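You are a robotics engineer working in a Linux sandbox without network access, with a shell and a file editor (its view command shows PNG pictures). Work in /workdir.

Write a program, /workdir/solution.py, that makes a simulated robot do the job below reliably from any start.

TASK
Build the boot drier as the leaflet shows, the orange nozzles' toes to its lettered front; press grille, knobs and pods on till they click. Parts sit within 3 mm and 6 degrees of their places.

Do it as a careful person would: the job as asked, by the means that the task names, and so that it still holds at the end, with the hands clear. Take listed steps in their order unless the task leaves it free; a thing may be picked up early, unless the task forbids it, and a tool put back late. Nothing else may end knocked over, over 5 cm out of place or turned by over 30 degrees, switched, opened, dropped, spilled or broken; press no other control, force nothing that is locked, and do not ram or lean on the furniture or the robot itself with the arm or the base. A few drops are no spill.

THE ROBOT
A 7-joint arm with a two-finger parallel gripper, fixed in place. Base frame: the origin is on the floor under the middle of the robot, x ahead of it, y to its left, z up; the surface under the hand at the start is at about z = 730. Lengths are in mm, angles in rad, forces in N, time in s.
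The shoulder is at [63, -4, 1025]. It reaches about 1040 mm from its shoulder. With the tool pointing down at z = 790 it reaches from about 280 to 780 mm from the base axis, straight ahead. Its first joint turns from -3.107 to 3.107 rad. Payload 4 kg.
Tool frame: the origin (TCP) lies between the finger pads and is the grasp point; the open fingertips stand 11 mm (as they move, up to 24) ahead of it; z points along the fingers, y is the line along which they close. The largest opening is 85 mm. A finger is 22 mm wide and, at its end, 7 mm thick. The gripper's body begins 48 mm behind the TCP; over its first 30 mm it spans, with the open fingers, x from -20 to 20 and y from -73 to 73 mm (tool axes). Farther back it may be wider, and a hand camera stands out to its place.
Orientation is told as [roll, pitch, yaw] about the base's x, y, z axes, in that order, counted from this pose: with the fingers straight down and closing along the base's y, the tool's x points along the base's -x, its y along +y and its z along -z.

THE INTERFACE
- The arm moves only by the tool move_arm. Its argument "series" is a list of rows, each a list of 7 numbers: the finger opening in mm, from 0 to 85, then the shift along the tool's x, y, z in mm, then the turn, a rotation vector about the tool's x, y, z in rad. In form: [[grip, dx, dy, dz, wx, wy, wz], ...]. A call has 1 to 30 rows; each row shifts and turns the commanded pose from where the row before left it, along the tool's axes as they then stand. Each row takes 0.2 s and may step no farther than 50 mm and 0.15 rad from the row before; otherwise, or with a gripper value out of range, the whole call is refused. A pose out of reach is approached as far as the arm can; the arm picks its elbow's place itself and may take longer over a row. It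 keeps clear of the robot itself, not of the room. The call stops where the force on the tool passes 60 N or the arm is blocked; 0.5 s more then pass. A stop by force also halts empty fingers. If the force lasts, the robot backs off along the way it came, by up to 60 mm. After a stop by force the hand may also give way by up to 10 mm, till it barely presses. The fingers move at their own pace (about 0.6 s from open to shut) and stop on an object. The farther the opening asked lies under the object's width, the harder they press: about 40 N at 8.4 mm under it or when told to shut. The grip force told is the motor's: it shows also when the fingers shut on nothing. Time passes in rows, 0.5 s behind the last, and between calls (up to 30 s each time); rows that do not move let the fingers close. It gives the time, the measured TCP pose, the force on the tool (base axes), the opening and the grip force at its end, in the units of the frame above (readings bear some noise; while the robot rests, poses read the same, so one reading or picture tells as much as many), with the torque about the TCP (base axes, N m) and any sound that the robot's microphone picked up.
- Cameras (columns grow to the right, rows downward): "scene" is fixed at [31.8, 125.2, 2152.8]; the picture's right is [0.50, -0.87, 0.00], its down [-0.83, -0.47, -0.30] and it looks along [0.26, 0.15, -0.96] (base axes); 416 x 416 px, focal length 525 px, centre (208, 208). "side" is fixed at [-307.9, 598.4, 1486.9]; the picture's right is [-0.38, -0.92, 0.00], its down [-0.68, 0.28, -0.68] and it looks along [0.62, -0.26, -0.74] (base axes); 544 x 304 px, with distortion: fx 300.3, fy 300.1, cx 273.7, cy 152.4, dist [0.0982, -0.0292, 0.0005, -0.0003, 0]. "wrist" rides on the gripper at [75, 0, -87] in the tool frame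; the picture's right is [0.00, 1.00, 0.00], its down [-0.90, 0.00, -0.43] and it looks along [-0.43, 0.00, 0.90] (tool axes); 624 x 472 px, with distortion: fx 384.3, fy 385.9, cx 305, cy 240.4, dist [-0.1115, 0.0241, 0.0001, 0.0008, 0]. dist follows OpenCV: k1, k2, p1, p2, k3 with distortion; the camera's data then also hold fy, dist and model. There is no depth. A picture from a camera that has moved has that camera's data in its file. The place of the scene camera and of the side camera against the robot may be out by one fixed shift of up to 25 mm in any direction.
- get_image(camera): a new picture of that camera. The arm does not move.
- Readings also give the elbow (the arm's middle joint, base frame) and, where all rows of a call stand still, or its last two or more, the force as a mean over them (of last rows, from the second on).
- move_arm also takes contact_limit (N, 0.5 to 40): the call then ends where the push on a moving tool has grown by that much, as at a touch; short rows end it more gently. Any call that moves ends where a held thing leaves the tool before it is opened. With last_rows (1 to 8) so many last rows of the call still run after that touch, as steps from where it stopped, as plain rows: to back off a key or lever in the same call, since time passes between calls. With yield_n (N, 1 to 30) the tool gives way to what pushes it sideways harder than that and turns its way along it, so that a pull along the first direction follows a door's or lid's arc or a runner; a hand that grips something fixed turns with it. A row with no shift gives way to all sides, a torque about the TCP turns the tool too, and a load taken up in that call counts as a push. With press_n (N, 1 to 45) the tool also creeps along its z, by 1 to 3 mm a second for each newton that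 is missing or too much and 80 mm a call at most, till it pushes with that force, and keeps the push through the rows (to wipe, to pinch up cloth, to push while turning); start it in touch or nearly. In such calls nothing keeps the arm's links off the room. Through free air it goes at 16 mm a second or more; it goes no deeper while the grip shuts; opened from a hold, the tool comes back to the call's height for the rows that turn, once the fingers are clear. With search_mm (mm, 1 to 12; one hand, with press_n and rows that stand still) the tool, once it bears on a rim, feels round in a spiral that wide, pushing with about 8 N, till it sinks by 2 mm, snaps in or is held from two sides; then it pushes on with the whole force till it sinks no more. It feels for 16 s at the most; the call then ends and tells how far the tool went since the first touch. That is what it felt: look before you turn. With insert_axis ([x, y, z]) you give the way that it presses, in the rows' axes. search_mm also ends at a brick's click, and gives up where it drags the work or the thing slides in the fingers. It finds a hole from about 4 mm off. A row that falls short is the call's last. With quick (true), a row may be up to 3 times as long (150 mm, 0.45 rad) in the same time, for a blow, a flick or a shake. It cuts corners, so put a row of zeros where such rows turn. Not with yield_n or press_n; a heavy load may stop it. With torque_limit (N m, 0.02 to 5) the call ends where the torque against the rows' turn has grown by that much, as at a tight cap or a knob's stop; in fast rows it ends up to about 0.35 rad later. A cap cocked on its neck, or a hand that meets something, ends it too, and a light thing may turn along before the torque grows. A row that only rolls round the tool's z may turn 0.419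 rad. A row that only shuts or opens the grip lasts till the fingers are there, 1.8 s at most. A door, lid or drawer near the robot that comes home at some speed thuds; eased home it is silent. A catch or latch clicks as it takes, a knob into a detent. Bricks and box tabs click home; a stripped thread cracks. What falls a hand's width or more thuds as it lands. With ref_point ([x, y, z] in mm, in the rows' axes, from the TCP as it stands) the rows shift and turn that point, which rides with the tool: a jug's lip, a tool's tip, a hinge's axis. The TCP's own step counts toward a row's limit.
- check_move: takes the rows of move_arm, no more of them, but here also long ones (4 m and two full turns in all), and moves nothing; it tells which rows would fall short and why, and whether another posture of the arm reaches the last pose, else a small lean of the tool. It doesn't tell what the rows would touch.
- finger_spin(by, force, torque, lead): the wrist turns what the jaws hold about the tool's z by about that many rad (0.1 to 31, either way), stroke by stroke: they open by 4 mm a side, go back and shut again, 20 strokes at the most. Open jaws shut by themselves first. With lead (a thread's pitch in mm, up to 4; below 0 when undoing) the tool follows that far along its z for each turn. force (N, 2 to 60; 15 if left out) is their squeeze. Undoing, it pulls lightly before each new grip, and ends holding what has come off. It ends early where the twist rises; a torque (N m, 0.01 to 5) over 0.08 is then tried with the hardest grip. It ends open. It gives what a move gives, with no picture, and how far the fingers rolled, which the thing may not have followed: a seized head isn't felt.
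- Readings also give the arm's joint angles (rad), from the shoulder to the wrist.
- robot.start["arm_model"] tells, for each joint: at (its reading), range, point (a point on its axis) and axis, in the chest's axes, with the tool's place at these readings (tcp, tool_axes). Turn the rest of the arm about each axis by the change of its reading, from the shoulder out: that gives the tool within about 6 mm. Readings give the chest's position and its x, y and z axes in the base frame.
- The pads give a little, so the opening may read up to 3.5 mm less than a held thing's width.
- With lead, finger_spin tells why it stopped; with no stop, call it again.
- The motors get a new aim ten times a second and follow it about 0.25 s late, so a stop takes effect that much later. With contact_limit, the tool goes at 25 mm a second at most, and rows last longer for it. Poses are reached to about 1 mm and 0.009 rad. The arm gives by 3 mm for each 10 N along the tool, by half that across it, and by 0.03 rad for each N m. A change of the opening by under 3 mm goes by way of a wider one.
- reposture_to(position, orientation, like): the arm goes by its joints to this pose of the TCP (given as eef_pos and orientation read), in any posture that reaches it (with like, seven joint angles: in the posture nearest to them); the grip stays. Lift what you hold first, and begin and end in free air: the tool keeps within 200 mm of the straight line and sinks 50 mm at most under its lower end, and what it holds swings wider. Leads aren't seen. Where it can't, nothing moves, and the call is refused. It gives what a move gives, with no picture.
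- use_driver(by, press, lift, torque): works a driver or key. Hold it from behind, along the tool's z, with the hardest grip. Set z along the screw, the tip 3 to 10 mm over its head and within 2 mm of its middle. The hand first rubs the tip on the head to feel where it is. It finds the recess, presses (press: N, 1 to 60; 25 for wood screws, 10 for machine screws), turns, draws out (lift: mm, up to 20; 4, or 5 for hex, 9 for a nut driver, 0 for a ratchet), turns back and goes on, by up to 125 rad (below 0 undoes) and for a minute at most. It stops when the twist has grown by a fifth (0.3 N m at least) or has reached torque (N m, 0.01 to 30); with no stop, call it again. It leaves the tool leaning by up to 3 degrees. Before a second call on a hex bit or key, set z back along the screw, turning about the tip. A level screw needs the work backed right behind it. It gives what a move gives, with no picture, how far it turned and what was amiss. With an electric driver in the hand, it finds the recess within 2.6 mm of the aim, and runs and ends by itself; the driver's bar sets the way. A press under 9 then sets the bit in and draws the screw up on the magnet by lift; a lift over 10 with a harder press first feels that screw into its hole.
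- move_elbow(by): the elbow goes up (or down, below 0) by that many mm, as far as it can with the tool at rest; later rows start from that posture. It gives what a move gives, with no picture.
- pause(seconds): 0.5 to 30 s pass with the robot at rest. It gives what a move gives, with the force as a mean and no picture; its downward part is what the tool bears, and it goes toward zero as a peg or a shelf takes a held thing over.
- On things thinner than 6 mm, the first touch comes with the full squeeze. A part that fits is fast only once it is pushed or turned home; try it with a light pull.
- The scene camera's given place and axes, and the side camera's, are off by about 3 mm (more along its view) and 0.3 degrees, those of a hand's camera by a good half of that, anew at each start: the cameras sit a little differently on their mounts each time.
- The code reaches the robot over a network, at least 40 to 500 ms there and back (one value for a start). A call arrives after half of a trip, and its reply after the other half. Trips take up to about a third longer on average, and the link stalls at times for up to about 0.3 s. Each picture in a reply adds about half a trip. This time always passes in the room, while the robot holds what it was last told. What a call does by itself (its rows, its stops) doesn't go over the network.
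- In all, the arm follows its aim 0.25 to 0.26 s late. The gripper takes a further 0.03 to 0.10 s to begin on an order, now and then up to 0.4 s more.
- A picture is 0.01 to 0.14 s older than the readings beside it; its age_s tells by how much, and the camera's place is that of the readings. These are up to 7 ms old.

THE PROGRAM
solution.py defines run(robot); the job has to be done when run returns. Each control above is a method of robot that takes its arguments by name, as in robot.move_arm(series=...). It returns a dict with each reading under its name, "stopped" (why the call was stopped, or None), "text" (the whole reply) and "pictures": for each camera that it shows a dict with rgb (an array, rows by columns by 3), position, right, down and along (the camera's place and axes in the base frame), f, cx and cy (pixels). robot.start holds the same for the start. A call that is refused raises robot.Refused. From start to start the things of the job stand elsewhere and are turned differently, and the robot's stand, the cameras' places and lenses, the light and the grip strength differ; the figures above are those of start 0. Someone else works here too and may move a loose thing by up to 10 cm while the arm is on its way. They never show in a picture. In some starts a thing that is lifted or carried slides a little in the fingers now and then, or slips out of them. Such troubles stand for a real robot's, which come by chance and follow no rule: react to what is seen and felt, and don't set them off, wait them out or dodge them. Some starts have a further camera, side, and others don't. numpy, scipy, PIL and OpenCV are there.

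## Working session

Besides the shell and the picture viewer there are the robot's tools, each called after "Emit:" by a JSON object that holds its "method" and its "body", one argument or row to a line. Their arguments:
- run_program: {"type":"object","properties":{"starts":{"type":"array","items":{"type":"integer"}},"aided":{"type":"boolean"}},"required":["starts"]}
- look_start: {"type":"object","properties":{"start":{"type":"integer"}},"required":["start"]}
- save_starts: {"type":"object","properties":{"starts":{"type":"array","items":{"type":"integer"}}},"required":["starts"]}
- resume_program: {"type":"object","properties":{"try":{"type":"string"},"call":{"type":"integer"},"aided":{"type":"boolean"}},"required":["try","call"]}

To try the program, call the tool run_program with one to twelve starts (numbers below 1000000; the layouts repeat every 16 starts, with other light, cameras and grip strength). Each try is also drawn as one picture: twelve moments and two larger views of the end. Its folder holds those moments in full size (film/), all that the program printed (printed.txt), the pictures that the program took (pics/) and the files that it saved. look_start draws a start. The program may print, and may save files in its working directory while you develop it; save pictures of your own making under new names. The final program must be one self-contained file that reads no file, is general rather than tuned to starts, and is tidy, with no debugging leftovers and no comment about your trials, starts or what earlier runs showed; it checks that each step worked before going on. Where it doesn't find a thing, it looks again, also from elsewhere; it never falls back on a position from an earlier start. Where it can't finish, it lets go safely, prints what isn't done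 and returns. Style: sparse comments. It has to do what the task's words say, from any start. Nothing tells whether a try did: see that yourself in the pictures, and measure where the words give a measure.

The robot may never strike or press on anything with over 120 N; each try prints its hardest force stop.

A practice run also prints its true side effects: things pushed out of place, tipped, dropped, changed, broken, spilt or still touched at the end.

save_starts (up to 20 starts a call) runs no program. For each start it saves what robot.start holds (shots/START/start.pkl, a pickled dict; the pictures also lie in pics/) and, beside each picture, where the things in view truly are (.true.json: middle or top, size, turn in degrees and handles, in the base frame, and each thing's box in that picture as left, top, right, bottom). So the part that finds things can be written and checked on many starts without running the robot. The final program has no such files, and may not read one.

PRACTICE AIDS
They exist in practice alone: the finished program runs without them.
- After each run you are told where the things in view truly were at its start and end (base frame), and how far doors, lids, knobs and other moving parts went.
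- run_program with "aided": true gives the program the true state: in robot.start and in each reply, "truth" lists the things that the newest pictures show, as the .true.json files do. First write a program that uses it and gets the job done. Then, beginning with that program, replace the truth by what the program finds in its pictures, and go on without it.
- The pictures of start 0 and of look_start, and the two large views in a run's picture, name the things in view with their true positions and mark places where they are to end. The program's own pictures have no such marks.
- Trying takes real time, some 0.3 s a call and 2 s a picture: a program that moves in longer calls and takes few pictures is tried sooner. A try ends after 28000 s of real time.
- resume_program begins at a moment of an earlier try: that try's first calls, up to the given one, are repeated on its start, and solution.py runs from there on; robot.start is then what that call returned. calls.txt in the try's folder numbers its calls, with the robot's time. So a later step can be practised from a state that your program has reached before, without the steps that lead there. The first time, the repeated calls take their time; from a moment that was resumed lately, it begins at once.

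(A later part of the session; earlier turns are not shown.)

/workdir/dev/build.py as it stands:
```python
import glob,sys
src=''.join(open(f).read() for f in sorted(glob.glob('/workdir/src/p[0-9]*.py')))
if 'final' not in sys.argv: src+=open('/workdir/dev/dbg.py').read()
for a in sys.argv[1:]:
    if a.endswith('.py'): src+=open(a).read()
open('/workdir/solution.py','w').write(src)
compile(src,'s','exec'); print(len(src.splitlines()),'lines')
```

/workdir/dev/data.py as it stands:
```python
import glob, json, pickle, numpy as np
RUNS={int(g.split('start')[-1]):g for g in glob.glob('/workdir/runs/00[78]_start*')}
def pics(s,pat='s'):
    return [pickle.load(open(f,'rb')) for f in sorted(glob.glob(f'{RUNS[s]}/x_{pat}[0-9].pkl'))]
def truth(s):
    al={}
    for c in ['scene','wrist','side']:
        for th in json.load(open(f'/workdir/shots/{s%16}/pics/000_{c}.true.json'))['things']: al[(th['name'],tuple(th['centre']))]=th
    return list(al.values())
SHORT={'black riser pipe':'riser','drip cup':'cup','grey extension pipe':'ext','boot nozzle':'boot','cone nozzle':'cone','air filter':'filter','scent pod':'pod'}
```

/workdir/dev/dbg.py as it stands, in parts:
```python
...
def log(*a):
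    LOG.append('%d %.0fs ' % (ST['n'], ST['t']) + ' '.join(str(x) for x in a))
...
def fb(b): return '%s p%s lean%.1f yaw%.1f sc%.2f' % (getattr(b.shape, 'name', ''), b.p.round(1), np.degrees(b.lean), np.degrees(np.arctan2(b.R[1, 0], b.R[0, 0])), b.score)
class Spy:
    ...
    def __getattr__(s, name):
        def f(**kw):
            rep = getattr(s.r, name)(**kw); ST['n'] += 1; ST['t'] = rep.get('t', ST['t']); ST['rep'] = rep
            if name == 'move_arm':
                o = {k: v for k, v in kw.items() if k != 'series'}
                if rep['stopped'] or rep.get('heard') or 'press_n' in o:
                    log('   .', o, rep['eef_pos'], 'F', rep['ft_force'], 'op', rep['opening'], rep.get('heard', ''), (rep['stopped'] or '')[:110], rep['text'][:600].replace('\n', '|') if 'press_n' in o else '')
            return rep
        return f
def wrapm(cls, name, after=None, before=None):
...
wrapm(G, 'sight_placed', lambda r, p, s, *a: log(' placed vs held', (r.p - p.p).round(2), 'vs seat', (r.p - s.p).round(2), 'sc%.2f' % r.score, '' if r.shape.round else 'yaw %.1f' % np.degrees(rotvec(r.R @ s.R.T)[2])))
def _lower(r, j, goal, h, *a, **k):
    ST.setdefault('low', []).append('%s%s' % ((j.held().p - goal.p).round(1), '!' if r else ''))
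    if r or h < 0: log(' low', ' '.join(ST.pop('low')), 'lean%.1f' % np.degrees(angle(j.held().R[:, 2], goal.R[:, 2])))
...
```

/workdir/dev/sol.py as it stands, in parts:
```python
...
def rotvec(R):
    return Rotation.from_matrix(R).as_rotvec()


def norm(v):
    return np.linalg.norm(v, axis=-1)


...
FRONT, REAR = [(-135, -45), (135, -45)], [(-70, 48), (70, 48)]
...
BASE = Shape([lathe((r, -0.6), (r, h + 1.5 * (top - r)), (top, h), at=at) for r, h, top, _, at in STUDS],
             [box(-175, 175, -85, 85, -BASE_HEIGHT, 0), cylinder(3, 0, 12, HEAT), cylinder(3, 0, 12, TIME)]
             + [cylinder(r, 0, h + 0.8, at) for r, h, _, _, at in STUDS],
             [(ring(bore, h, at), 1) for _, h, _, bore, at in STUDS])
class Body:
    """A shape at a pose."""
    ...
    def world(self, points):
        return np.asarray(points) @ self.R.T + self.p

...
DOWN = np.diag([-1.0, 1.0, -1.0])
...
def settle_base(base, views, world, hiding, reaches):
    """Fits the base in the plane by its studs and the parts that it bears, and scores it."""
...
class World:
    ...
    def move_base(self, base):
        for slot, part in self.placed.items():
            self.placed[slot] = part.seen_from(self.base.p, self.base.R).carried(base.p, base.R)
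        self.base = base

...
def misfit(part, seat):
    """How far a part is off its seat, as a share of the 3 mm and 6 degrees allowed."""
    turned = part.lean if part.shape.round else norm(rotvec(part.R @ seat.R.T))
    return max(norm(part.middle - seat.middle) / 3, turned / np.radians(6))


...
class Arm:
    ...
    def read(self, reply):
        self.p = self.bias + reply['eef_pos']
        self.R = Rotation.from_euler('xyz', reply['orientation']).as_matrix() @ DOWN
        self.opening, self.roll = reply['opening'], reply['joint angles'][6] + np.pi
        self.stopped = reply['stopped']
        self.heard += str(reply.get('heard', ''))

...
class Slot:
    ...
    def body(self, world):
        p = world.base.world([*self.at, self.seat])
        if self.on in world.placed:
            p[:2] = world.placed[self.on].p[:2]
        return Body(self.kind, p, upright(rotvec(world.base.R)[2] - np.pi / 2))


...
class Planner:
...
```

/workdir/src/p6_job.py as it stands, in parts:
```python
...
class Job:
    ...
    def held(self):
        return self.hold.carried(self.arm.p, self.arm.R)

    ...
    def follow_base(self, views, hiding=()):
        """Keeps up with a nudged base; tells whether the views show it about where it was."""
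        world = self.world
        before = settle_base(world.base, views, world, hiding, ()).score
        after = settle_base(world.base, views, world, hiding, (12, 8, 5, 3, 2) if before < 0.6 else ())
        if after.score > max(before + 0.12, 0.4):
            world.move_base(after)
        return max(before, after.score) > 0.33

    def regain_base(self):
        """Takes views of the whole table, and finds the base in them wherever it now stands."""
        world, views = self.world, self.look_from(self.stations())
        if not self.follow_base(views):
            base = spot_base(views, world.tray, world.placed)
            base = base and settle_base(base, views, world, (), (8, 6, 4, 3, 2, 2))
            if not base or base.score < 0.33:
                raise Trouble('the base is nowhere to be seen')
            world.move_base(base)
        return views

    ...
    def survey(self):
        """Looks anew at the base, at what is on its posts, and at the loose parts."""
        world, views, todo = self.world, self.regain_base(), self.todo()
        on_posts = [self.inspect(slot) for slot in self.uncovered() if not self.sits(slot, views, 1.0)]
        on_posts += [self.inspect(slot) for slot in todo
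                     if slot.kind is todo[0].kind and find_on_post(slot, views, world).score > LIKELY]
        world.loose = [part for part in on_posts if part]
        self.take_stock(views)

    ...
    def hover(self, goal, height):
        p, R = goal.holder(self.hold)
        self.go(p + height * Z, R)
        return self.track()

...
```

```bash
cd /workdir; cat src/p4_move.py src/p5_plan.py; cat dev/h.py
```

```text
# ---------------------------------------------------------------- moving

UPPER_ARM, FOREARM, WRIST = 420.8, 314.3, 310.0


class Trouble(Exception):
    pass


class Arm:
    def __init__(self, robot):
        self.robot, self.grip, self.width, self.heard = robot, 85.0, None, ''
        self.bias, self.sightings = np.zeros(3), 0
        joints = np.array(robot.start['arm_model']['point'])
        self.shoulder = np.array([*joints[0, :2], joints[1, 2]]) + robot.start['chest position']
        self.read(robot.start)

    def read(self, reply):
        self.p = self.bias + reply['eef_pos']
        self.R = Rotation.from_euler('xyz', reply['orientation']).as_matrix() @ DOWN
        self.opening, self.roll = reply['opening'], reply['joint angles'][6] + np.pi
        self.stopped = reply['stopped']
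        self.heard += str(reply.get('heard', ''))

    def agree(self, p):
        """Learns the offset between the readings and the tool's place as the camera's data give it."""
        self.sightings += 1
        change = (p - self.p) / min(self.sightings, 6)
        self.bias, self.p = self.bias + change, self.p + change

    def rest(self):
        self.read(self.robot.pause(seconds=0.5))
        self.check_hold()

    def azimuth(self, p):
        return np.arctan2(p[1] - self.shoulder[1], p[0] - self.shoulder[0])

    def posture(self, p, R):
        """With the elbow up: the wrist's distance, its bend, the forearm's twist and the hand's roll (0 to 2 pi)."""
        wrist = p - WRIST * R[:, 2] - self.shoulder
        reach, out = norm(wrist), wrist * [1, 1, 0] / norm(wrist[:2])
        slope = angle(Z, wrist) + np.arccos(np.clip((reach ** 2 + FOREARM ** 2 - UPPER_ARM ** 2)
                                                    / (2 * reach * FOREARM), -1, 1))
        forearm = out * np.sin(slope) + Z * np.cos(slope)
        hinge = np.cross(forearm, R[:, 2])
        roll = np.arctan2(np.cross(R[:, 1], hinge) @ R[:, 2], hinge @ R[:, 1]) % TAU
        return reach, angle(forearm, R[:, 2]), angle(np.cross(Z, out), hinge), roll

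    def strain(self, p, R):
        """How awkward a pose is for the arm; infinite where it is out of reach."""
        reach, bend, twist, roll = self.posture(p, R)
        if not (250 < reach < 730 and 0.3 < bend < 1.95 and twist < 1.7 and abs(roll - np.pi) < 2.65):
            return np.inf
        return max(0, reach - 700, 280 - reach) / 30 + max(0, abs(roll - np.pi) - 2.1) * 2 + 0.3 * twist

    def polar(self, p, R, roll):
        """A pose as azimuth, radius, height, yaw and tilt about the arm's first axis, the yaw nearest to roll."""
        azimuth = self.azimuth(p)
        R = upright(-azimuth) @ R @ DOWN
        axis = np.cross(Z, R[:, 2])
        tilt = axis / (norm(axis) + 1e-12) * angle(Z, R[:, 2])
        yaw = roll + wrap(rotvec(turn(-tilt) @ R)[2] - roll)
        return np.array([azimuth, norm((p - self.shoulder)[:2]), p[2], yaw, tilt[0], tilt[1]])

    def pose(self, polar):
        """The inverse of polar, drawn in or out to where the wrist reaches."""
        azimuth, radius, z, yaw, *tilt = polar
        R = upright(azimuth) @ turn([*tilt, 0]) @ upright(yaw) @ DOWN
        p = np.array([*(self.shoulder + upright(azimuth) @ X * radius)[:2], z])
        wrist = p - WRIST * R[:, 2] - self.shoulder
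        near, far = (np.sqrt(max(limit ** 2 - wrist[2] ** 2, 1)) for limit in (250, 730))
        p[:2] += wrist[:2] * (np.clip(norm(wrist[:2]), near, far) / norm(wrist[:2]) - 1)
        return p, R

    def arc(self, p, R, level=0.0):
        """Poses that rise to a level, swing about the arm's first axis and come down to the goal."""
        a, b = self.polar(self.p, self.R, self.roll), self.polar(p, R, self.posture(p, R)[3])
        high_a, high_b = a.copy(), b.copy()
        high_a[2], high_b[2] = max(a[2], level), max(b[2], level)
        poses = []
        for u, v in ((a, high_a), (high_a, high_b), (high_b, b)):
            d = v - u
            n = max(norm([d[0] * max(u[1], v[1]), d[1], d[2]]) / 42, (abs(d[0] + d[3]) + norm(d[4:])) / 0.13)
            if n > 0.02:
                poses += [self.pose(w) for w in np.linspace(u, v, int(n) + 2)[1:]] + [self.pose(v)]
        return poses + [(p, R)]

    def rows(self, poses, step=48.0):
        rows, (p0, R0) = [], (self.p, self.R)
        for p, R in poses:
            shift, spin = p - p0, rotvec(R0.T @ R)
            n = int(max(norm(shift) / step, norm(spin) / 0.145)) + 1
            for i in range(n):
                rows.append([float(v) for v in (self.grip, *(shift / n @ R0 @ turn(spin * i / n)), *(spin / n))])
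            p0, R0 = p, R
        return rows

    def call(self, rows, **options):
        try:
            self.read(self.robot.move_arm(series=rows, **options))
        except self.robot.Refused as refusal:
            raise Trouble(refusal)
        if self.width and 'left the tool' in str(self.stopped):
            self.rest()
        self.check_hold()

    def check_hold(self):
        if self.width and self.opening < self.width - 7:
            self.width = None
            raise Trouble('it slipped out of the fingers')

    def follow(self, poses, step=48.0):
        rows = self.rows(poses, step)
        for i in range(0, len(rows), 30):
            self.call(rows[i:i + 30])
            if self.stopped:
                raise Trouble(self.stopped)
        p, R = poses[-1]
        if norm(p - self.p) > 15 or norm(rotvec(self.R.T @ R)) > 0.06:
            raise Trouble('the arm fell short')

    def shift(self, p, step=20.0):
        self.follow([(p, self.R)] * 2, step)

    def feel(self, p, limit, R=None, step=5.0):
        """Goes slowly toward a place and tells whether something was touched on the way."""
        rows = self.rows([(p, self.R if R is None else R)], max(step, norm(p - self.p) / 28))
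        self.call(rows, contact_limit=limit)
        return self.stopped is not None

    def search(self):
        """Feels round on a rim for the way down."""
        self.call([[self.grip] + [0.0] * 6] * 2, press_n=10, search_mm=5, insert_axis=(-self.R[2]).tolist())
        self.feel(self.p - 3 * Z, 4)

    def fingers(self, grip):
        self.grip, self.width = float(grip), None
        self.call([[self.grip] + [0.0] * 6] * 2)


def clearance(points, p, R, bodies):
    near = [b for b in bodies if not isinstance(b.shape, Kind) or norm(b.p - p) < 300]
    return distance(near, points @ R.T + p).min()


def crowding(points, p, R, bodies):
    """A cost for little room about the hand, infinite where it would touch."""
    if clearance(points, p, R, bodies) < 1.5:
        return np.inf
    return (max(0, 9 - clearance(points, p + 6 * Z, R, bodies)) / 3) ** 2


def cheapest(options, extra, patience=400):
    """The option (cost, ...) with the least sum of its cost and extra(*rest), as (sum, result of extra)."""
    best = (np.inf, None)
    for cost, *rest in sorted(options, key=lambda option: option[0])[:patience]:
        if cost >= best[0] - 0.15:
            break
        more, result = extra(*rest)
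        if cost + more < best[0]:
            best = (cost + more, result)
    return best


# ---------------------------------------------------------------- planning

class Slot:
    """A place in the assembly: the foot's seat in the base's frame and the height at which it first engages."""

    def __init__(self, label, kind, at, seat, mouth, on=None, shoulder=None):
        self.label, self.kind, self.at, self.seat, self.mouth = label, kind, at, seat, mouth
        self.on, self.shoulder = on, shoulder

    def body(self, world):
        p = world.base.world([*self.at, self.seat])
        if self.on in world.placed:
            p[:2] = world.placed[self.on].p[:2]
        return Body(self.kind, p, upright(rotvec(world.base.R)[2] - np.pi / 2))


def leaflet_steps():
    sides = ('left', 'right')
    names = [f'{row} {side}' for row in ('rear', 'front') for side in sides]
    risers = [Slot(f'{name} riser', RISER, at, 0, 20) for name, at in zip(names, REAR + FRONT)]
    extensions = [Slot(f'{side} extension', EXTENSION, s.at, 75, 95, s) for side, s in zip(sides, risers)]
    return ([Slot('blue knob', BLUE_KNOB, TIME, 0, 12.5), Slot('red knob', RED_KNOB, HEAT, 0, 12.5),
             Slot('filter', FILTER, (0, 0), 0, 9.5)]
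            + [Slot(f'{side} pod', POD, at, 0, 12) for side, at in zip(sides, SOCKETS)]
            + [Slot('grille', GRILLE, (0, 0), 0, 18)] + risers
            + [Slot(f'{name} cup', CUP, s.at, 26, 95, s, shoulder=75) for name, s in zip(names, risers)]
            + extensions + [Slot(f'{side} cone', CONE, s.at, 75, 95, s) for side, s in zip(sides, risers[2:])]
            + [Slot(f'{side} boot', BOOT, s.at, 130, 150, s) for side, s in zip(sides, extensions)])


class Grasp:
    """A way to take a part: its pose in the tool's frame, the opening to come with, and where it is to go."""

    def __init__(self, part, hold, width, opening, back):
        self.part, self.hold, self.width, self.opening, self.back = part, hold, width, opening, back
        self.goal, self.direct = None, False

    def pose(self, back=0.0):
        p, R = self.part.holder(self.hold)
        return p - back * R[:, 2], R


class Planner:
    HOVER, RELEASE = 14, 14

    def __init__(self, arm, world):
        self.arm, self.world = arm, world

    def holds(self, part):
        """Ways to hold a part, as (cost, part turned about its axis, pose in the tool's frame, width, tilt on it)."""
        kind, axis = part.shape, part.R[:, 2]
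        level = part.R.T @ np.cross(Z, axis)
        first = np.arctan2(-level[0], level[1]) if part.lean > 0.1 and kind.round else 0.0
        tilts = np.radians(np.arange(-24, 24) * 7.5)
        for rank, (site, width, depth) in enumerate(kind.grips):
            spins = first + np.arange(24) * TAU / 24 if kind.round or rank else (0, np.pi)
            for spin, tilt in itertools.product(spins, tilts):
                R = upright(spin) @ turn(Y * tilt) @ DOWN
                lean = angle(part.R @ R[:, 2], -Z)
                if lean > 1.07 or abs((part.R @ R)[2, 1]) > 0.62:
                    continue
                turned = Body(kind, part.p, part.R @ upright(spin)) if kind.round else part
                R = turn(Y * tilt) @ DOWN if kind.round else R
                for less in range(0, depth, 3):
                    hold = Body(kind, Z * (tip_ahead(width) - depth + less) - site * R[2], R.T)
                    cost = 2 * rank + 0.3 * less + 1.5 * lean + 3 * abs((turned.R @ R)[2, 1])
                    yield cost, turned, hold, width, abs(tilt)

    def reach_for(self, part, hold, width, others):
        """The cost of coming to a hold, with the grasp."""
        p, R = part.holder(hold)
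        top = max(self.world.tray.p[2] + 103, part.world(part.shape.corners)[:, 2].max() + 22)
        back = np.clip((top - p[2]) / -R[2, 2] + 25, 55, 135)
        cost = max(self.arm.strain(q, R) for q in (p, p - back * R[:, 2], p + 45 * Z))
        best = (np.inf, None)
        for spare, extra in ((18, 0), (10, 0.7), (6, 2)):
            opening = min(width + spare, 85)
            points = hand_points(opening, width)
            if cost + extra < best[0] and clearance(points, p, R, [part]) > 0.5:
                total = cost + extra + crowding(points, p, R, others)
                on_the_way = (p - back * k * R[:, 2] for k in (0.2, 0.5, 1))
                if total < best[0] and all(clearance(points, q, R, others) > 2.5 for q in on_the_way):
                    best = (total, Grasp(part, hold, width, opening, back))
        return best

    def leave_cost(self, goal, hold, width, rise, others):
        p, R = goal.holder(hold)
        cost = max(self.arm.strain(q, R) for q in (p, p + rise * Z, p - 70 * R[:, 2]))
        if cost == np.inf or R[2, 2] > -0.45 or clearance(hand_points(width, width), p, R, others) < 0.8:
            return np.inf, None
        points = hand_points(min(width + self.RELEASE, 85), width)
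        if any(clearance(points, p - back * R[:, 2], R, others) < 3 for back in (35, 70)):
            return np.inf, None
        return cost + crowding(points, p, R, others), goal

    def seat(self, slot, hold, width, others):
        """The best turn of a held part in its slot."""
        seat, options = slot.body(self.world), []
        for spin in np.arange(16) * TAU / 16 if slot.kind.round else [0]:
            goal = Body(slot.kind, seat.p, upright(spin) @ seat.R)
            p, R = goal.holder(hold)
            options.append((norm((p + R @ CAMERA - self.world.base.p)[:2]) / 200, goal))
        rise = slot.mouth - slot.seat + self.HOVER + 10
        return cheapest(options, lambda goal: self.leave_cost(goal, hold, width, rise, others))

    def free_spots(self, near, kind, others):
        tray = self.world.tray
        a, b, _ = tray.shape.solids[0][1] - 55
        spots = tray.world(grid(np.arange(-a, a, 20), np.arange(-b, b, 20), [0]))
        room = distance([body for body in others if body is not tray and body is not self.world.table], spots + 12 * Z)
        room = room - np.hypot(*kind.corners[:, :2].T).max()
        cost = np.abs(norm((spots - self.arm.shoulder)[:, :2]) - 470) / 90 + norm(spots - near) / 400
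        cost, chosen = cost + np.maximum(0, 75 - room) / 14, []
        for i in np.argsort(cost):
            if room[i] > 20 and len(chosen) < 7 and all(norm(spots[i] - spot) > 55 for _, spot in chosen):
                chosen.append((cost[i], spots[i]))
        return chosen

    def rest(self, hold, width, spots, lying, others):
        """The best pose on a free spot in which to leave a held part, standing or lying, for a better grasp."""
        kind, options = hold.shape, []
        turns = [turn((Y if kind.round else X) * side * np.pi / 2) for side in (-1, 1)] if lying else [np.eye(3)]
        for R0 in turns:
            low = (kind.corners @ R0.T)[:, 2].min()
            p, R = Body(kind, -Z * low, R0).holder(hold)
            if R[2, 2] > -0.45 or (hand_points(width, width) @ R.T + p)[:, 2].min() < 1.5:
                continue
            for (cost, spot), spin in itertools.product(spots, np.arange(12) * TAU / 12):
                R, out = upright(spin) @ R0, upright(self.arm.azimuth(spot)) @ X
                awkward = abs(R[:, 2] @ out) * 2 if lying else 0 if kind.round else 2 * max(0, R[:, 0] @ out + 0.3)
                goal = Body(kind, spot - Z * low - R[:, 2] * [1, 1, 0] * kind.height / 2, R)
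                if distance(others, goal.world(kind.corners) + 16 * Z).min() > 14:
                    options.append((cost + awkward - goal.holder(hold)[1][2, 2] + 1, goal))
        return cheapest(options, lambda goal: self.leave_cost(goal, hold, width, 45, others))

    def berth(self, hold, width, others):
        """A pose in which to be rid of a held part: standing, else lying, else turned as it is."""
        part = hold.carried(self.arm.p, self.arm.R)
        spots = self.free_spots(part.p, part.shape, others)
        if not spots:
            raise Trouble('there is no room to put it down')
        part.p = part.p + spots[0][1] - [*part.middle[:2], part.world(part.shape.corners)[:, 2].min()]
        return self.rest(hold, width, spots, False, others)[1] or self.rest(hold, width, spots, True, others)[1] or part

    def grasp(self, part, slot, failed=()):
        """Plans to take a part straight to its slot, or else to where it can be taken up better."""
        others, ends = self.world.bodies(without=part), {}
        holds = [option for option in self.holds(part) if self.arm.strain(*option[1].holder(option[2])) < np.inf]
        spots = self.free_spots(part.p, part.shape, others)

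        def whole(way, turned, hold, width):
            key = (way, hold.p.round(1).tobytes(), hold.R.round(2).tobytes())
            if key not in ends:
                ends[key] = (self.seat(slot, hold, width, others) if way == 'seat'
                             else self.rest(hold, width, spots, way == 'lie', others))
            if ends[key][1] is None:
                return np.inf, None
            cost, grasp = self.reach_for(turned, hold, width, others)
            if grasp is None:
                return np.inf, None
            grasp.goal, grasp.direct = ends[key][1], way == 'seat'
            p, R = grasp.pose()
            cost += 3 * sum(norm(p - q) < 30 and abs(R[:, 1] @ Q[:, 1]) > 0.9 for q, Q in failed)
            return cost + ends[key][0] + 0.08 * abs(self.arm.posture(p, R)[3] - self.arm.roll), grasp

        best = (np.inf, None)
        for way, price in (('seat', 0), ('stand', 9), ('lie', 20)):
            if best[0] > price + 4:
                options = [(price + cost + 2.5 * tilt * (way == 'seat'), way, turned, hold, width)
                           for cost, turned, hold, width, tilt in holds if way != 'seat' or tilt < 0.55]
                best = min(best, cheapest(options, whole, 900), key=lambda result: result[0])
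        return best

    def vantage(self, target, sight, span):
        """A clear pose from which the camera sees a target from span away, along about that sight."""
        arm, options, points = self.arm, [], hand_points(85, 85)
        bodies, azimuth = self.world.bodies(), arm.azimuth(target)
        tilts = [np.zeros(3)] + [upright(a) @ X * tilt for tilt in (0.22, 0.44) for a in np.arange(8) * TAU / 8]
        for tilt, yaw, extra in itertools.product(tilts, np.arange(1, 12) * TAU / 12, (0, 50)):
            R = upright(azimuth) @ turn(tilt) @ upright(yaw) @ DOWN
            cost = 3 * angle(R @ SIGHT, sight) + 0.4 * norm(tilt) + extra / 70 + 0.1 * abs(yaw - arm.roll)
            options.append((cost, target - R @ (SIGHT * (span + extra) + CAMERA), R))

        def check(p, R):
            cost, line = arm.strain(p, R), np.linspace(target, p + R @ CAMERA, 12)[2:]
            if cost == np.inf or clearance(points, p, R, bodies) < 20 or p[2] < self.world.tray.p[2] + 105:
                return np.inf, None
            return 0.4 * cost + 3 * (distance(bodies, line).min() < 0), (p, R)

        return cheapest(options, check)[1]

    def route(self, p, R, points):
        """The lowest arc to a pose that keeps the points of hand and load clear of everything."""
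        arm, bodies = self.arm, self.world.bodies()
        level = min(p[2], arm.p[2])
        if norm((p - arm.p)[:2]) > 45 or norm(rotvec(arm.R.T @ R)) > 0.5:
            level = max(level, self.world.tray.p[2] + 108 - min((points @ Q[2]).min() for Q in (R, arm.R)))
        first, last = clearance(points, arm.p, arm.R, bodies), clearance(points, p, R, bodies)
        tried = []
        for rise in range(0, 300, 25):
            poses = arm.arc(p, R, level + rise)
            run = np.cumsum([norm(a[0] - b[0]) + 60 * norm(rotvec(a[1].T @ b[1]))
                             for a, b in zip([(arm.p, arm.R)] + poses, poses)])
            wanted = np.minimum(20, np.minimum(first + 0.2 * run, last + 0.2 * (run[-1] - run)) - 2)
            room = np.array([clearance(points, *pose, bodies) for pose in poses])
            if (room > wanted).all():
                return poses
            if (room > np.minimum(wanted, 0)).all():
                tried.append((np.minimum(room - wanted, 0).sum(), poses))
        if not tried:
            raise Trouble('there is no clear way')
        return max(tried, key=lambda way: way[0])[1]
import glob, pickle, time, sys, json
src=''.join(open(f).read() for f in sorted(glob.glob('/workdir/src/p[0-9]*.py')))
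open('/workdir/dev/sol.py','w').write(src)
sys.path.insert(0,'/workdir/dev')
from sol import *
from data import *
COUNTS={BLUE_KNOB:1,RED_KNOB:1,FILTER:1,POD:2,GRILLE:1,RISER:4,CUP:4,EXTENSION:2,CONE:2,BOOT:2}
np.set_printoptions(precision=2,suppress=True,linewidth=170)
def mkviews(ds,eye=None,op=85):
    eye=eye or Eye(); V=[View(d,eye,op) for d in ds]
    if eye.felt is None: eye.felt=np.median(np.vstack([np.log(v.smooth+8)[felt_mask(v.rgb)&(v.open>0)][::20] for v in V]),0)
    return V
def ld(run,n): return pickle.load(open(f'/workdir/runs/{run}/x_{n}.pkl','rb'))
def drawb(v,bodies,size=400,pad=12,hiding=(),full=False,col=(255,0,255)):
    ps=[v.project(outline(v,b,hiding,2.5)[0]) for b in bodies]; p=np.vstack(ps)
    im=np.clip(v.rgb[...,::-1],0,255).astype(np.uint8).copy()
    if full:
        for q in p: cv2.circle(im,tuple(np.round(q).astype(int)),0,col,-1)
        im[(v.open==0)&(cv2.dilate(v.open,np.ones((3,3)))>0)]=(0,255,255)
        return im[::-1,::-1].copy()
    if len(p)==0: return np.zeros((size,size,3),np.uint8)
    c=(p.max(0)+p.min(0))/2; h=(p.max(0)-p.min(0)).max()/2+pad; k=size/2/h
    im=cv2.warpAffine(im,np.array([[-k,0,size/2+k*c[0]],[0,-k,size/2+k*c[1]]]),(size,size),flags=cv2.INTER_CUBIC)
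    for q in size/2-(p-c)*k: cv2.circle(im,tuple(np.round(q).astype(int)),1 if size>300 else 0,col,-1)
    return im
def sheet(ims,n,out='/workdir/v/a.png'):
    ims=list(ims)
    while len(ims)%n: ims.append(ims[0]*0)
    cv2.imwrite(out,np.vstack([np.hstack(ims[i:i+n]) for i in range(0,len(ims),n)]))
def label(im,t): cv2.putText(im,t,(2,12),0,0.42,(0,0,0),3); cv2.putText(im,t,(2,12),0,0.42,(255,255,255),1); return im
KINDS={k.name:k for k in COUNTS}
def mb(d,shape=None):
    if d is None: return None
    b=Body(shape or KINDS[d['kind']],d['p'],d['R']); b.score=d['score']; return b
class Run:
    def __init__(s,name):
        s.dir=glob.glob(f'/workdir/runs/*{name}')[0]; s.rec=pickle.load(open(s.dir+'/rec.pkl','rb')); s.eye=Eye(); s.eye.felt=s.rec[-1]['felt']; s.eye.error=s.rec[-1]['error'].copy()
        s.by={r['n']:r for r in s.rec}
        fs=sorted(glob.glob(s.dir+'/pics/*_wrist.png'),key=lambda f:int(f.split('/')[-1].split('_')[0]))[-len(s.rec):]
        for r,f in zip(s.rec,fs): r['file']=f
    def view(s,r):
        if not isinstance(r,dict): r=s.by[r]
        d=json.load(open(r['file'][:-3]+'json')); d['rgb']=cv2.imread(r['file'])[...,::-1]
        v=View(d,s.eye,r['opening']); v.n=r['n']; v.rec=r; assert norm(v.hand[0]-r['hand'][0])<0.3; return v
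    def tag(s,t): return [r for r in s.rec if t in r['tag']]
```

```bash
cd /workdir; python - <<'E'
import re
s=open('src/p6_job.py').read()
old=s[s.index("        before = settle_base(world.base, views, world, hiding, ()).score"):s.index("    def regain_base(self):")]
new='''        before = settle_base(world.base, views, world, hiding, ())
        after = settle_base(world.base, views, world, hiding, (12, 8, 5, 3, 2) if before.score < 0.6 else ())
        studs = np.c_[FRONT + REAR, np.zeros(4)]
        if after.score > max(before.score + 0.12, 0.4) and norm(after.world(studs) - before.world(studs)).max() > 2.2:
            world.move_base(after)
        return max(before.score, after.score) > 0.3

'''
s=s.replace(old,new)
s=s.replace('''                self.regain_base()
                self.hover(Body(kind, slot.body(world).p, goal.R), slot.mouth - slot.seat + Planner.HOVER)
            if slid < 2 and norm(slot.body(world).p - goal.p) < 0.1:
                return goal
''','''                self.regain_base()
                self.hover(Body(kind, slot.body(world).p, goal.R), slot.mouth - slot.seat + Planner.HOVER)
            if slid < 2 and norm(slot.body(world).p - goal.p) < 0.1:
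                return goal
''')
open('src/p6_job.py','w').write(s)

d=open('dev/dbg.py').read()
d=d.replace(""", rep['text'][:600].replace('\\n', '|') if 'press_n' in o else '')""",""", rep['text'][:260].replace('\\n', '|') if 'press_n' in o else '')""")
d=d.replace("""def _lower(""","""wrapm(G, 'settle_base', lambda r, b, views, w, h, reaches: log(' base', len(views), 'views', 'fit' if len(reaches) else 'as is', 'd', (r.p - w.base.p).round(1), 'yaw %.2f' % np.degrees(rotvec(r.R @ w.base.R.T)[2]), 'sc%.2f' % r.score))
wrapm(World, 'move_base', None, lambda w, b: log(' MOVE BASE', (b.p - w.base.p).round(1)))
wrapm(G, 'find_on_post', lambda r, s, views, w: log(' onpost', s.label, len(views), 'views d', (r.p - s.body(w).p).round(1), 'lean%.1f' % np.degrees(r.lean), 'misfit%.2f' % misfit(r, s.body(w)), 'sc%.2f' % r.score))
wrapm(Job, 'inspect', None, lambda j, s: log(' INSPECT', s.label))
wrapm(Job, 'survey', None, lambda j: log(' SURVEY'))
wrapm(Job, 'comb', None, lambda j: log(' COMB'))
wrapm(Job, 'put_down', None, lambda j, g: log(' PUT DOWN', fb(g)))
wrapm(Job, 'push_home', lambda r, j, s, g: log(' home', r, (j.held().p - g.p).round(1), j.arm.heard))
def _lower(""")
open('dev/dbg.py','w').write(d)
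E
python dev/build.py; ls runs; sed -n 1,60p runs/009_start0/log.txt | cut -c1-200
```

```text
1729 lines
002_start8
003_start0
004_start0
005_start0
006_start0
007_start16
007_start17
007_start18
007_start19
008_start20
008_start21
008_start22
008_start23
008_start24
008_start25
008_start26
008_start27
008_start28
008_start29
008_start30
008_start31
009_start0
009_start2
009_start4
009_start6
010_start0
43 70s stock 20 of 20 []
43 70s bearings eye [ 0.5   0.74 -1.14 -0.02 -1.95  1.71] bias [-0.29  0.87  0.05] base  p[427.2 421.4 794.5] lean0.1 yaw-45.0 sc0.00
43 70s == blue knob
43 70s  plan blue knob p[293.1 268.  740. ] lean0.0 yaw-0.0 sc1.00 tilt0 beta0 op 46 roll5.2 
46 82s  sight d [1. 0. 0.] sc0.89
53 93s  hold [-0.22  0.05 28.72] vs plan [-0.22  0.05  0.83] vs seen [-0.41  0.1  -0.  ] rot [-0.1 -0.3  0.3] sc0.76
57 101s  track d [0. 0. 0.] rot [0. 0. 0.] sc0.76
62 107s    . {'contact_limit': 6.0} [420.7, 345.0, 824.1] F [-0.3, 0.0, -0.4] op 27.6 snap stopped in row 4: the force on the tool changed by as much as was asked; the commanded pose now lies on the r
62 107s  low [-0.3 -0.1 19.2] [-0.3  0.1 17.8] [-0.3 -0.3 15. ] [-0.2 -0.  15.4] [ 0.3 -0.6  1. ]! lean0.1
66 111s  placed vs held [-0.29 -0.43 -1.02] vs seat [ 0.05 -1.    0.  ] sc0.68 
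66 111s == red knob
66 111s  plan red knob p[ -3.4 475.3 728. ] lean0.0 yaw-0.2 sc0.86 tilt0 beta0 op 46 roll2.2 
69 118s  sight d [0.2 0.4 0. ] sc0.70
76 130s  hold [-1.8  -0.   27.19] vs plan [-1.8 -0.  -0.7] vs seen [-1.59 -0.02  0.01] rot [0.1 0.4 0.1] sc0.50
80 138s  track d [0. 0. 0.] rot [0. 0. 0.] sc0.50
86 145s    . {'contact_limit': 6.0} [354.8, 412.9, 832.0] F [-2.0, -0.6, 0.3] op 27.2  stopped in row 3: the force on the tool changed by as much as was asked; the commanded pose now lies on the ro 
86 145s  low [ 0.3 -1.9 19.4] [ 0.5  1.3 16.7] [-0.2 -0.4 15.4] [ 0.6  0.3 15.1] [ 0.2 -1.3 13.7] [ 0.1 -0.7 10.4]! lean0.3
87 154s    . {'press_n': 10, 'search_mm': 5, 'insert_axis': [np.float64(0.01199971200207359), np.float64(-0.004999619172512667), np.float64(0.9999155017900246)]} [347.9, 413.9, 822.2] F [0.7, 0.3, 1.4
88 156s    . {'contact_limit': 4} [347.8, 413.8, 822.6] F [0.6, 0.3, 0.7] op 27.2  stopped in row 1: the force on the tool changed by as much as was asked; the commanded pose now lies on the ro 
89 157s    . {'contact_limit': 6.0} [347.9, 413.9, 822.7] F [-1.5, 0.1, 0.1] op 27.2  stopped in row 2: the force on the tool changed by as much as was asked; the commanded pose now lies on the ro 
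89 157s  low [-6.7  0.2  1.1]! lean0.5
90 159s PRINT red knob: the red knob did not go home
94 166s  track d [0. 0. 0.] rot [0. 0. 0.] sc0.50
96 170s    . {'contact_limit': 4} [425.1, 203.8, 766.9] F [-0.1, 0.1, 1.6] op 27.2  stopped in row 3: the force on the tool changed by as much as was asked; the commanded pose now lies on the ro 
96 170s  low [1.3 1.2 8.1] [-1.1 -0.  -0.3]! lean0.1
128 218s stock 19 of 19 []
128 218s == red knob
128 218s  plan red knob p[424.5 197.7 740. ] lean0.0 yaw-0.0 sc1.00 tilt0 beta0 op 46 roll3.4 
131 230s  sight d [-0.  -0.2  0. ] sc1.00
138 241s  hold [-0.01  0.1  28.16] vs plan [-0.01  0.1   0.27] vs seen [-0.32  0.91  0.  ] rot [0.4 0.6 0.1] sc0.70
142 248s  track d [0. 0. 0.] rot [0. 0. 0.] sc0.70
148 255s    . {'contact_limit': 6.0} [354.2, 414.5, 834.6] F [-0.2, -0.2, 0.4] op 27.7  stopped in row 3: the force on the tool changed by as much as was asked; the commanded pose now lies on the ro 
148 255s  low [-0.7  1.2 19.8] [-0.7 -1.5 17.9] [ 0.8  0.2 15.4] [-0.3 -0.3 14.5] [ 1.   0.7 13.4] [ 1.2  1.  12. ]! lean0.3
149 261s    . {'press_n': 10, 'search_mm': 5, 'insert_axis': [np.float64(0.011999712002073596), np.float64(-0.0019998546684909238), np.float64(0.999926001008661)]} [351.9, 413.8, 822.7] F [-0.8, 0.3, 
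150 262s    . {'contact_limit': 4} [351.9, 413.8, 822.7] F [-0.8, 0.3, 1.1] op 27.7  stopped in row 1: the force on the tool changed by as much as was asked; the commanded pose now lies on the ro 
151 264s    . {'contact_limit': 6.0} [351.9, 413.8, 822.7] F [0.4, -0.3, 0.1] op 27.7  stopped in row 1: the force on the tool changed by as much as was asked; the commanded pose now lies on the ro 
151 264s  low [-0.9  0.2  0.1]! lean0.3
155 268s  placed vs held [ 0.03 -0.11 -0.08] vs seat [-0.91  0.09  0.  ] sc0.69 
155 268s == filter
155 268s  plan filter p[174.3 514.2 740. ] lean0.0 yaw-0.0 sc1.00 tilt0 beta0 op 54 roll2.3 
158 273s  sight d [-0.2 -0.2 -0. ] sc1.00
165 284s  hold [-1.37  0.12 35.24] vs plan [-1.37  0.12  1.14] vs seen [-0.97 -0.27  0.01] rot [-0.4  0.5  0. ] sc0.81
169 291s  track d [0. 0. 0.] rot [0. 0. 0.] sc0.81
174 298s  low [ 1.   0.7 15.7] [ 0.6 -0.7 13.7] [-0.1  1.1 13. ] [-0.2 -0.1 11.3] [ 0.3 -0.4  0.1] lean0.1
178 302s  placed vs held [-0.54  0.15 -0.13] vs seat [-0.21 -0.26  0.  ] sc0.67 
178 302s == left pod
178 302s  plan pod p[259.1 348.8 740. ] lean0.0 yaw0.0 sc0.80 tilt0 beta0 op 40 roll4.2 
181 308s  sight d [ 0.9 -0.3 -0. ] sc0.81
188 318s  hold [-0.57  0.24 40.03] vs plan [-0.57  0.24  0.75] vs seen [-0.12  0.18 -0.  ] rot [-0.1 -0.4  0.1] sc0.66
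192 328s  track d [0. 0. 0.] rot [0. 0. 0.] sc0.66
198 336s    . {'contact_limit': 6.0} [363.9, 562.3, 835.0] F [0.2, 1.1, -0.6] op 21.9 snap stopped in row 4: the force on the tool changed by as much as was asked; the commanded pose now lies on the r
198 336s  low [-0.2  0.8 18.4] [ 0.2  0.1 16.6] [ 0.6  0.1 15.6] [-1.4  0.1 14.5] [ 0.4 -0.4 13.1] [-0.4  0.6  0.3]! lean0.1
202 340s  placed vs held [ 0.08  0.05 -0.32] vs seat [-0.28  0.67 -0.  ] sc0.69 
202 340s == right pod
202 340s  plan pod p[553.9 209.5 740. ] lean0.0 yaw-0.0 sc0.93 tilt0 beta0 op 40 roll1.4 
205 346s  sight d [ 0.5  0.7 -0. ] sc0.76
212 357s  hold [-0.15  0.04 39.4 ] vs plan [-0.15  0.04  0.11] vs seen [ 0.1  -1.05  0.  ] rot [ 0.1 -0.2  0. ] sc0.62
217 369s  track d [0. 0. 0.] rot [0. 0. 0.] sc0.62
223 377s    . {'contact_limit': 6.0} [570.2, 356.6, 834.6] F [3.3, -0.6, 1.0] op 21.9 snap stopped in row 4: the force on the tool changed by as much as was asked; the commanded pose now lies on the r
223 377s  low [-0.8  0.9 17.4] [ 0.6 -0.  17.2] [ 0.8  0.2 14.9] [-1.   0.4 14.2] [ 0.9  0.  14.5] [ 1.4 -0.1  0.8]! lean0.1
```

Emit:
{"method": "run_program", "body": {
  "starts": [2,3,13],
  "aided": true
}}

```text
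start 2: the program ran to its end; ended at 2281 s after 1089 calls; force stops 0; side effects: none; picture: runs/011_start2/film.png
truly, at the start (base frame, mm): black riser pipe middle [290.0, 573.0, 789.0], turned -40.0 degrees; drip cup middle [176.0, 342.0, 750.0], turned 161.0 degrees; black riser pipe middle [235.0, 700.0, 789.0], turned -45.0 degrees; drip cup middle [53.0, 513.0, 750.0], turned -45.0 degrees; grey extension pipe middle [276.0, 390.0, 779.0], turned 138.0 degrees; boot nozzle middle [138.0, 607.0, 775.0], turned -45.0 degrees; cone nozzle middle [226.0, 586.0, 783.0], turned -45.0 degrees; black riser pipe middle [530.0, 86.0, 789.0], turned 115.0 degrees; drip cup middle [648.0, -95.0, 738.0], turned 127.0 degrees; black riser pipe middle [504.0, 6.0, 789.0], turned -170.0 degrees; drip cup middle [561.0, 164.0, 750.0], turned -140.0 degrees; grey extension pipe middle [452.0, 100.0, 779.0], turned 98.0 degrees; boot nozzle middle [714.0, 160.0, 775.0], turned -49.0 degrees; cone nozzle middle [634.0, 203.0, 783.0], turned -173.0 degrees; air filter middle [266.0, 305.0, 751.0], turned 106.0 degrees; scent pod middle [146.0, 407.0, 758.0], turned 136.0 degrees
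truly, at the end (base frame, mm): black riser pipe middle [448.0, 469.0, 844.0], turned 160.0 degrees; drip cup middle [546.0, 371.0, 831.0], turned -11.0 degrees; black riser pipe middle [527.0, 258.0, 844.0], turned 23.0 degrees; drip cup middle [336.0, 450.0, 831.0], turned 133.0 degrees; grey extension pipe middle [448.0, 468.0, 909.0], turned -112.0 degrees; boot nozzle middle [138.0, 607.0, 775.0], turned -45.0 degrees; cone nozzle middle [336.0, 450.0, 913.0], turned -53.0 degrees; black riser pipe middle [546.0, 370.0, 844.0], turned -27.0 degrees; drip cup middle [528.0, 259.0, 831.0], turned -60.0 degrees; black riser pipe middle [336.0, 449.0, 844.0], turned -69.0 degrees; drip cup middle [448.0, 469.0, 831.0], turned -177.0 degrees; grey extension pipe middle [546.0, 370.0, 909.0], turned -45.0 degrees; boot nozzle middle [764.0, 137.0, 763.0], turned -116.0 degrees; cone nozzle middle [550.0, 30.0, 758.0], turned -170.0 degrees; air filter middle [463.0, 385.0, 806.0], turned 144.0 degrees; scent pod middle [605.0, 322.0, 813.0], turned -58.0 degrees
[455] left cone: it slipped out of the fingers
[1086] Stopped: too many setbacks
[1089] Not done: right cone, left boot, right boot.
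calls 1089 sim 2281 cpu 194

start 3: the program ran to its end; ended at 891 s after 446 calls; force stops 0; side effects: none; picture: runs/011_start3/film.png
truly, at the start (base frame, mm): black riser pipe middle [590.0, 242.0, 789.0], turned -22.0 degrees; drip cup middle [350.0, 235.0, 750.0], turned -90.0 degrees; black riser pipe middle [611.0, 379.0, 789.0], turned -90.0 degrees; drip cup middle [350.0, 375.0, 750.0], turned -90.0 degrees; grey extension pipe middle [405.0, 75.0, 779.0], turned 110.0 degrees; boot nozzle middle [477.0, 382.0, 775.0], turned -90.0 degrees; cone nozzle middle [524.0, 305.0, 783.0], turned -90.0 degrees; black riser pipe middle [655.0, -266.0, 789.0], turned -122.0 degrees; drip cup middle [323.0, -17.0, 750.0], turned 93.0 degrees; black riser pipe middle [308.0, -313.0, 789.0], turned -103.0 degrees; drip cup middle [350.0, -385.0, 750.0], turned -90.0 degrees; grey extension pipe middle [722.0, -371.0, 749.0], turned 93.0 degrees; boot nozzle middle [493.0, -460.0, 763.0], turned 145.0 degrees; cone nozzle middle [533.0, -310.0, 783.0], turned -33.0 degrees; air filter middle [337.0, 61.0, 751.0], turned -4.0 degrees; scent pod middle [289.0, 92.0, 746.0], turned -131.0 degrees
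truly, at the end (base frame, mm): black riser pipe middle [590.0, 242.0, 789.0], turned -22.0 degrees; drip cup middle [350.0, 235.0, 750.0], turned -90.0 degrees; black riser pipe middle [611.0, 379.0, 789.0], turned -90.0 degrees; drip cup middle [350.0, 375.0, 750.0], turned -90.0 degrees; grey extension pipe middle [405.0, 75.0, 779.0], turned 110.0 degrees; boot nozzle middle [477.0, 382.0, 775.0], turned -90.0 degrees; cone nozzle middle [524.0, 305.0, 783.0], turned -90.0 degrees; black riser pipe middle [655.0, -266.0, 789.0], turned -122.0 degrees; drip cup middle [323.0, -17.0, 750.0], turned 93.0 degrees; black riser pipe middle [308.0, -313.0, 789.0], turned -103.0 degrees; drip cup middle [350.0, -385.0, 750.0], turned -90.0 degrees; grey extension pipe middle [722.0, -371.0, 749.0], turned 93.0 degrees; boot nozzle middle [493.0, -460.0, 763.0], turned 145.0 degrees; cone nozzle middle [533.0, -310.0, 783.0], turned -33.0 degrees; air filter middle [337.0, 61.0, 751.0], turned -4.0 degrees; scent pod middle [289.0, 92.0, 746.0], turned -131.0 degrees
[44] blue knob: it slipped out of the fingers
[85] blue knob: no blue knob is in reach
[126] blue knob: no blue knob is in reach
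[167] blue knob: no blue knob is in reach
[208] blue knob: no blue knob is in reach
[249] blue knob: no blue knob is in reach
[290] blue knob: no blue knob is in reach
[331] blue knob: no blue knob is in reach
[372] blue knob: no blue knob is in reach
[413] blue knob: no blue knob is in reach
[444] Stopped: too many setbacks
[446] Not done: blue knob, red knob, filter, left pod, right pod, grille, rear left riser, rear right riser, front left riser, front right riser, rear left cup, rear right cup, front left cup, front right cup, left extension, right extension, left cone, right cone, left boot, right boot.
calls 446 sim 891 cpu 158

start 13: the program ran to its end; ended at 985 s after 630 calls; force stops 0; side effects: none; picture: runs/011_start13/film.png
truly, at the start (base frame, mm): black riser pipe middle [310.0, 613.0, 789.0], turned 60.0 degrees; drip cup middle [180.0, 427.0, 750.0], turned -141.0 degrees; black riser pipe middle [199.0, 735.0, 789.0], turned -45.0 degrees; drip cup middle [18.0, 548.0, 750.0], turned -45.0 degrees; grey extension pipe middle [257.0, 407.0, 779.0], turned -140.0 degrees; boot nozzle middle [103.0, 642.0, 775.0], turned -45.0 degrees; cone nozzle middle [190.0, 622.0, 783.0], turned -45.0 degrees; black riser pipe middle [467.0, 65.0, 789.0], turned 131.0 degrees; drip cup middle [550.0, 216.0, 750.0], turned -154.0 degrees; black riser pipe middle [820.0, 235.0, 777.0], turned -28.0 degrees; drip cup middle [544.0, 38.0, 750.0], turned 81.0 degrees; grey extension pipe middle [646.0, 93.0, 779.0], turned -38.0 degrees; boot nozzle middle [732.0, 153.0, 775.0], turned 144.0 degrees; cone nozzle middle [688.0, 214.0, 783.0], turned 33.0 degrees; air filter middle [219.0, 524.0, 751.0], turned -163.0 degrees;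 scent pod middle [275.0, 576.0, 758.0], turned 124.0 degrees
truly, at the end (base frame, mm): black riser pipe middle [413.0, 504.0, 844.0], turned -66.0 degrees; drip cup middle [511.0, 406.0, 831.0], turned 62.0 degrees; black riser pipe middle [300.0, 485.0, 844.0], turned -173.0 degrees; drip cup middle [492.0, 294.0, 831.0], turned 82.0 degrees; grey extension pipe middle [412.0, 504.0, 909.0], turned -43.0 degrees; boot nozzle middle [404.0, 496.0, 960.0], turned -45.0 degrees; cone nozzle middle [301.0, 485.0, 913.0], turned 113.0 degrees; black riser pipe middle [511.0, 406.0, 844.0], turned 4.0 degrees; drip cup middle [412.0, 503.0, 831.0], turned 168.0 degrees; black riser pipe middle [491.0, 294.0, 844.0], turned 69.0 degrees; drip cup middle [301.0, 485.0, 831.0], turned -46.0 degrees; grey extension pipe middle [511.0, 405.0, 909.0], turned -136.0 degrees; boot nozzle middle [503.0, 396.0, 960.0], turned -45.0 degrees; cone nozzle middle [491.0, 294.0, 913.0], turned -155.0 degrees; air filter middle [428.0, 420.0, 806.0], turned -95.0 degrees; scent pod middle [364.0, 562.0, 813.0], turned 35.0 degrees
[630] The boot drier is built.
calls 630 sim 986 cpu 45
```

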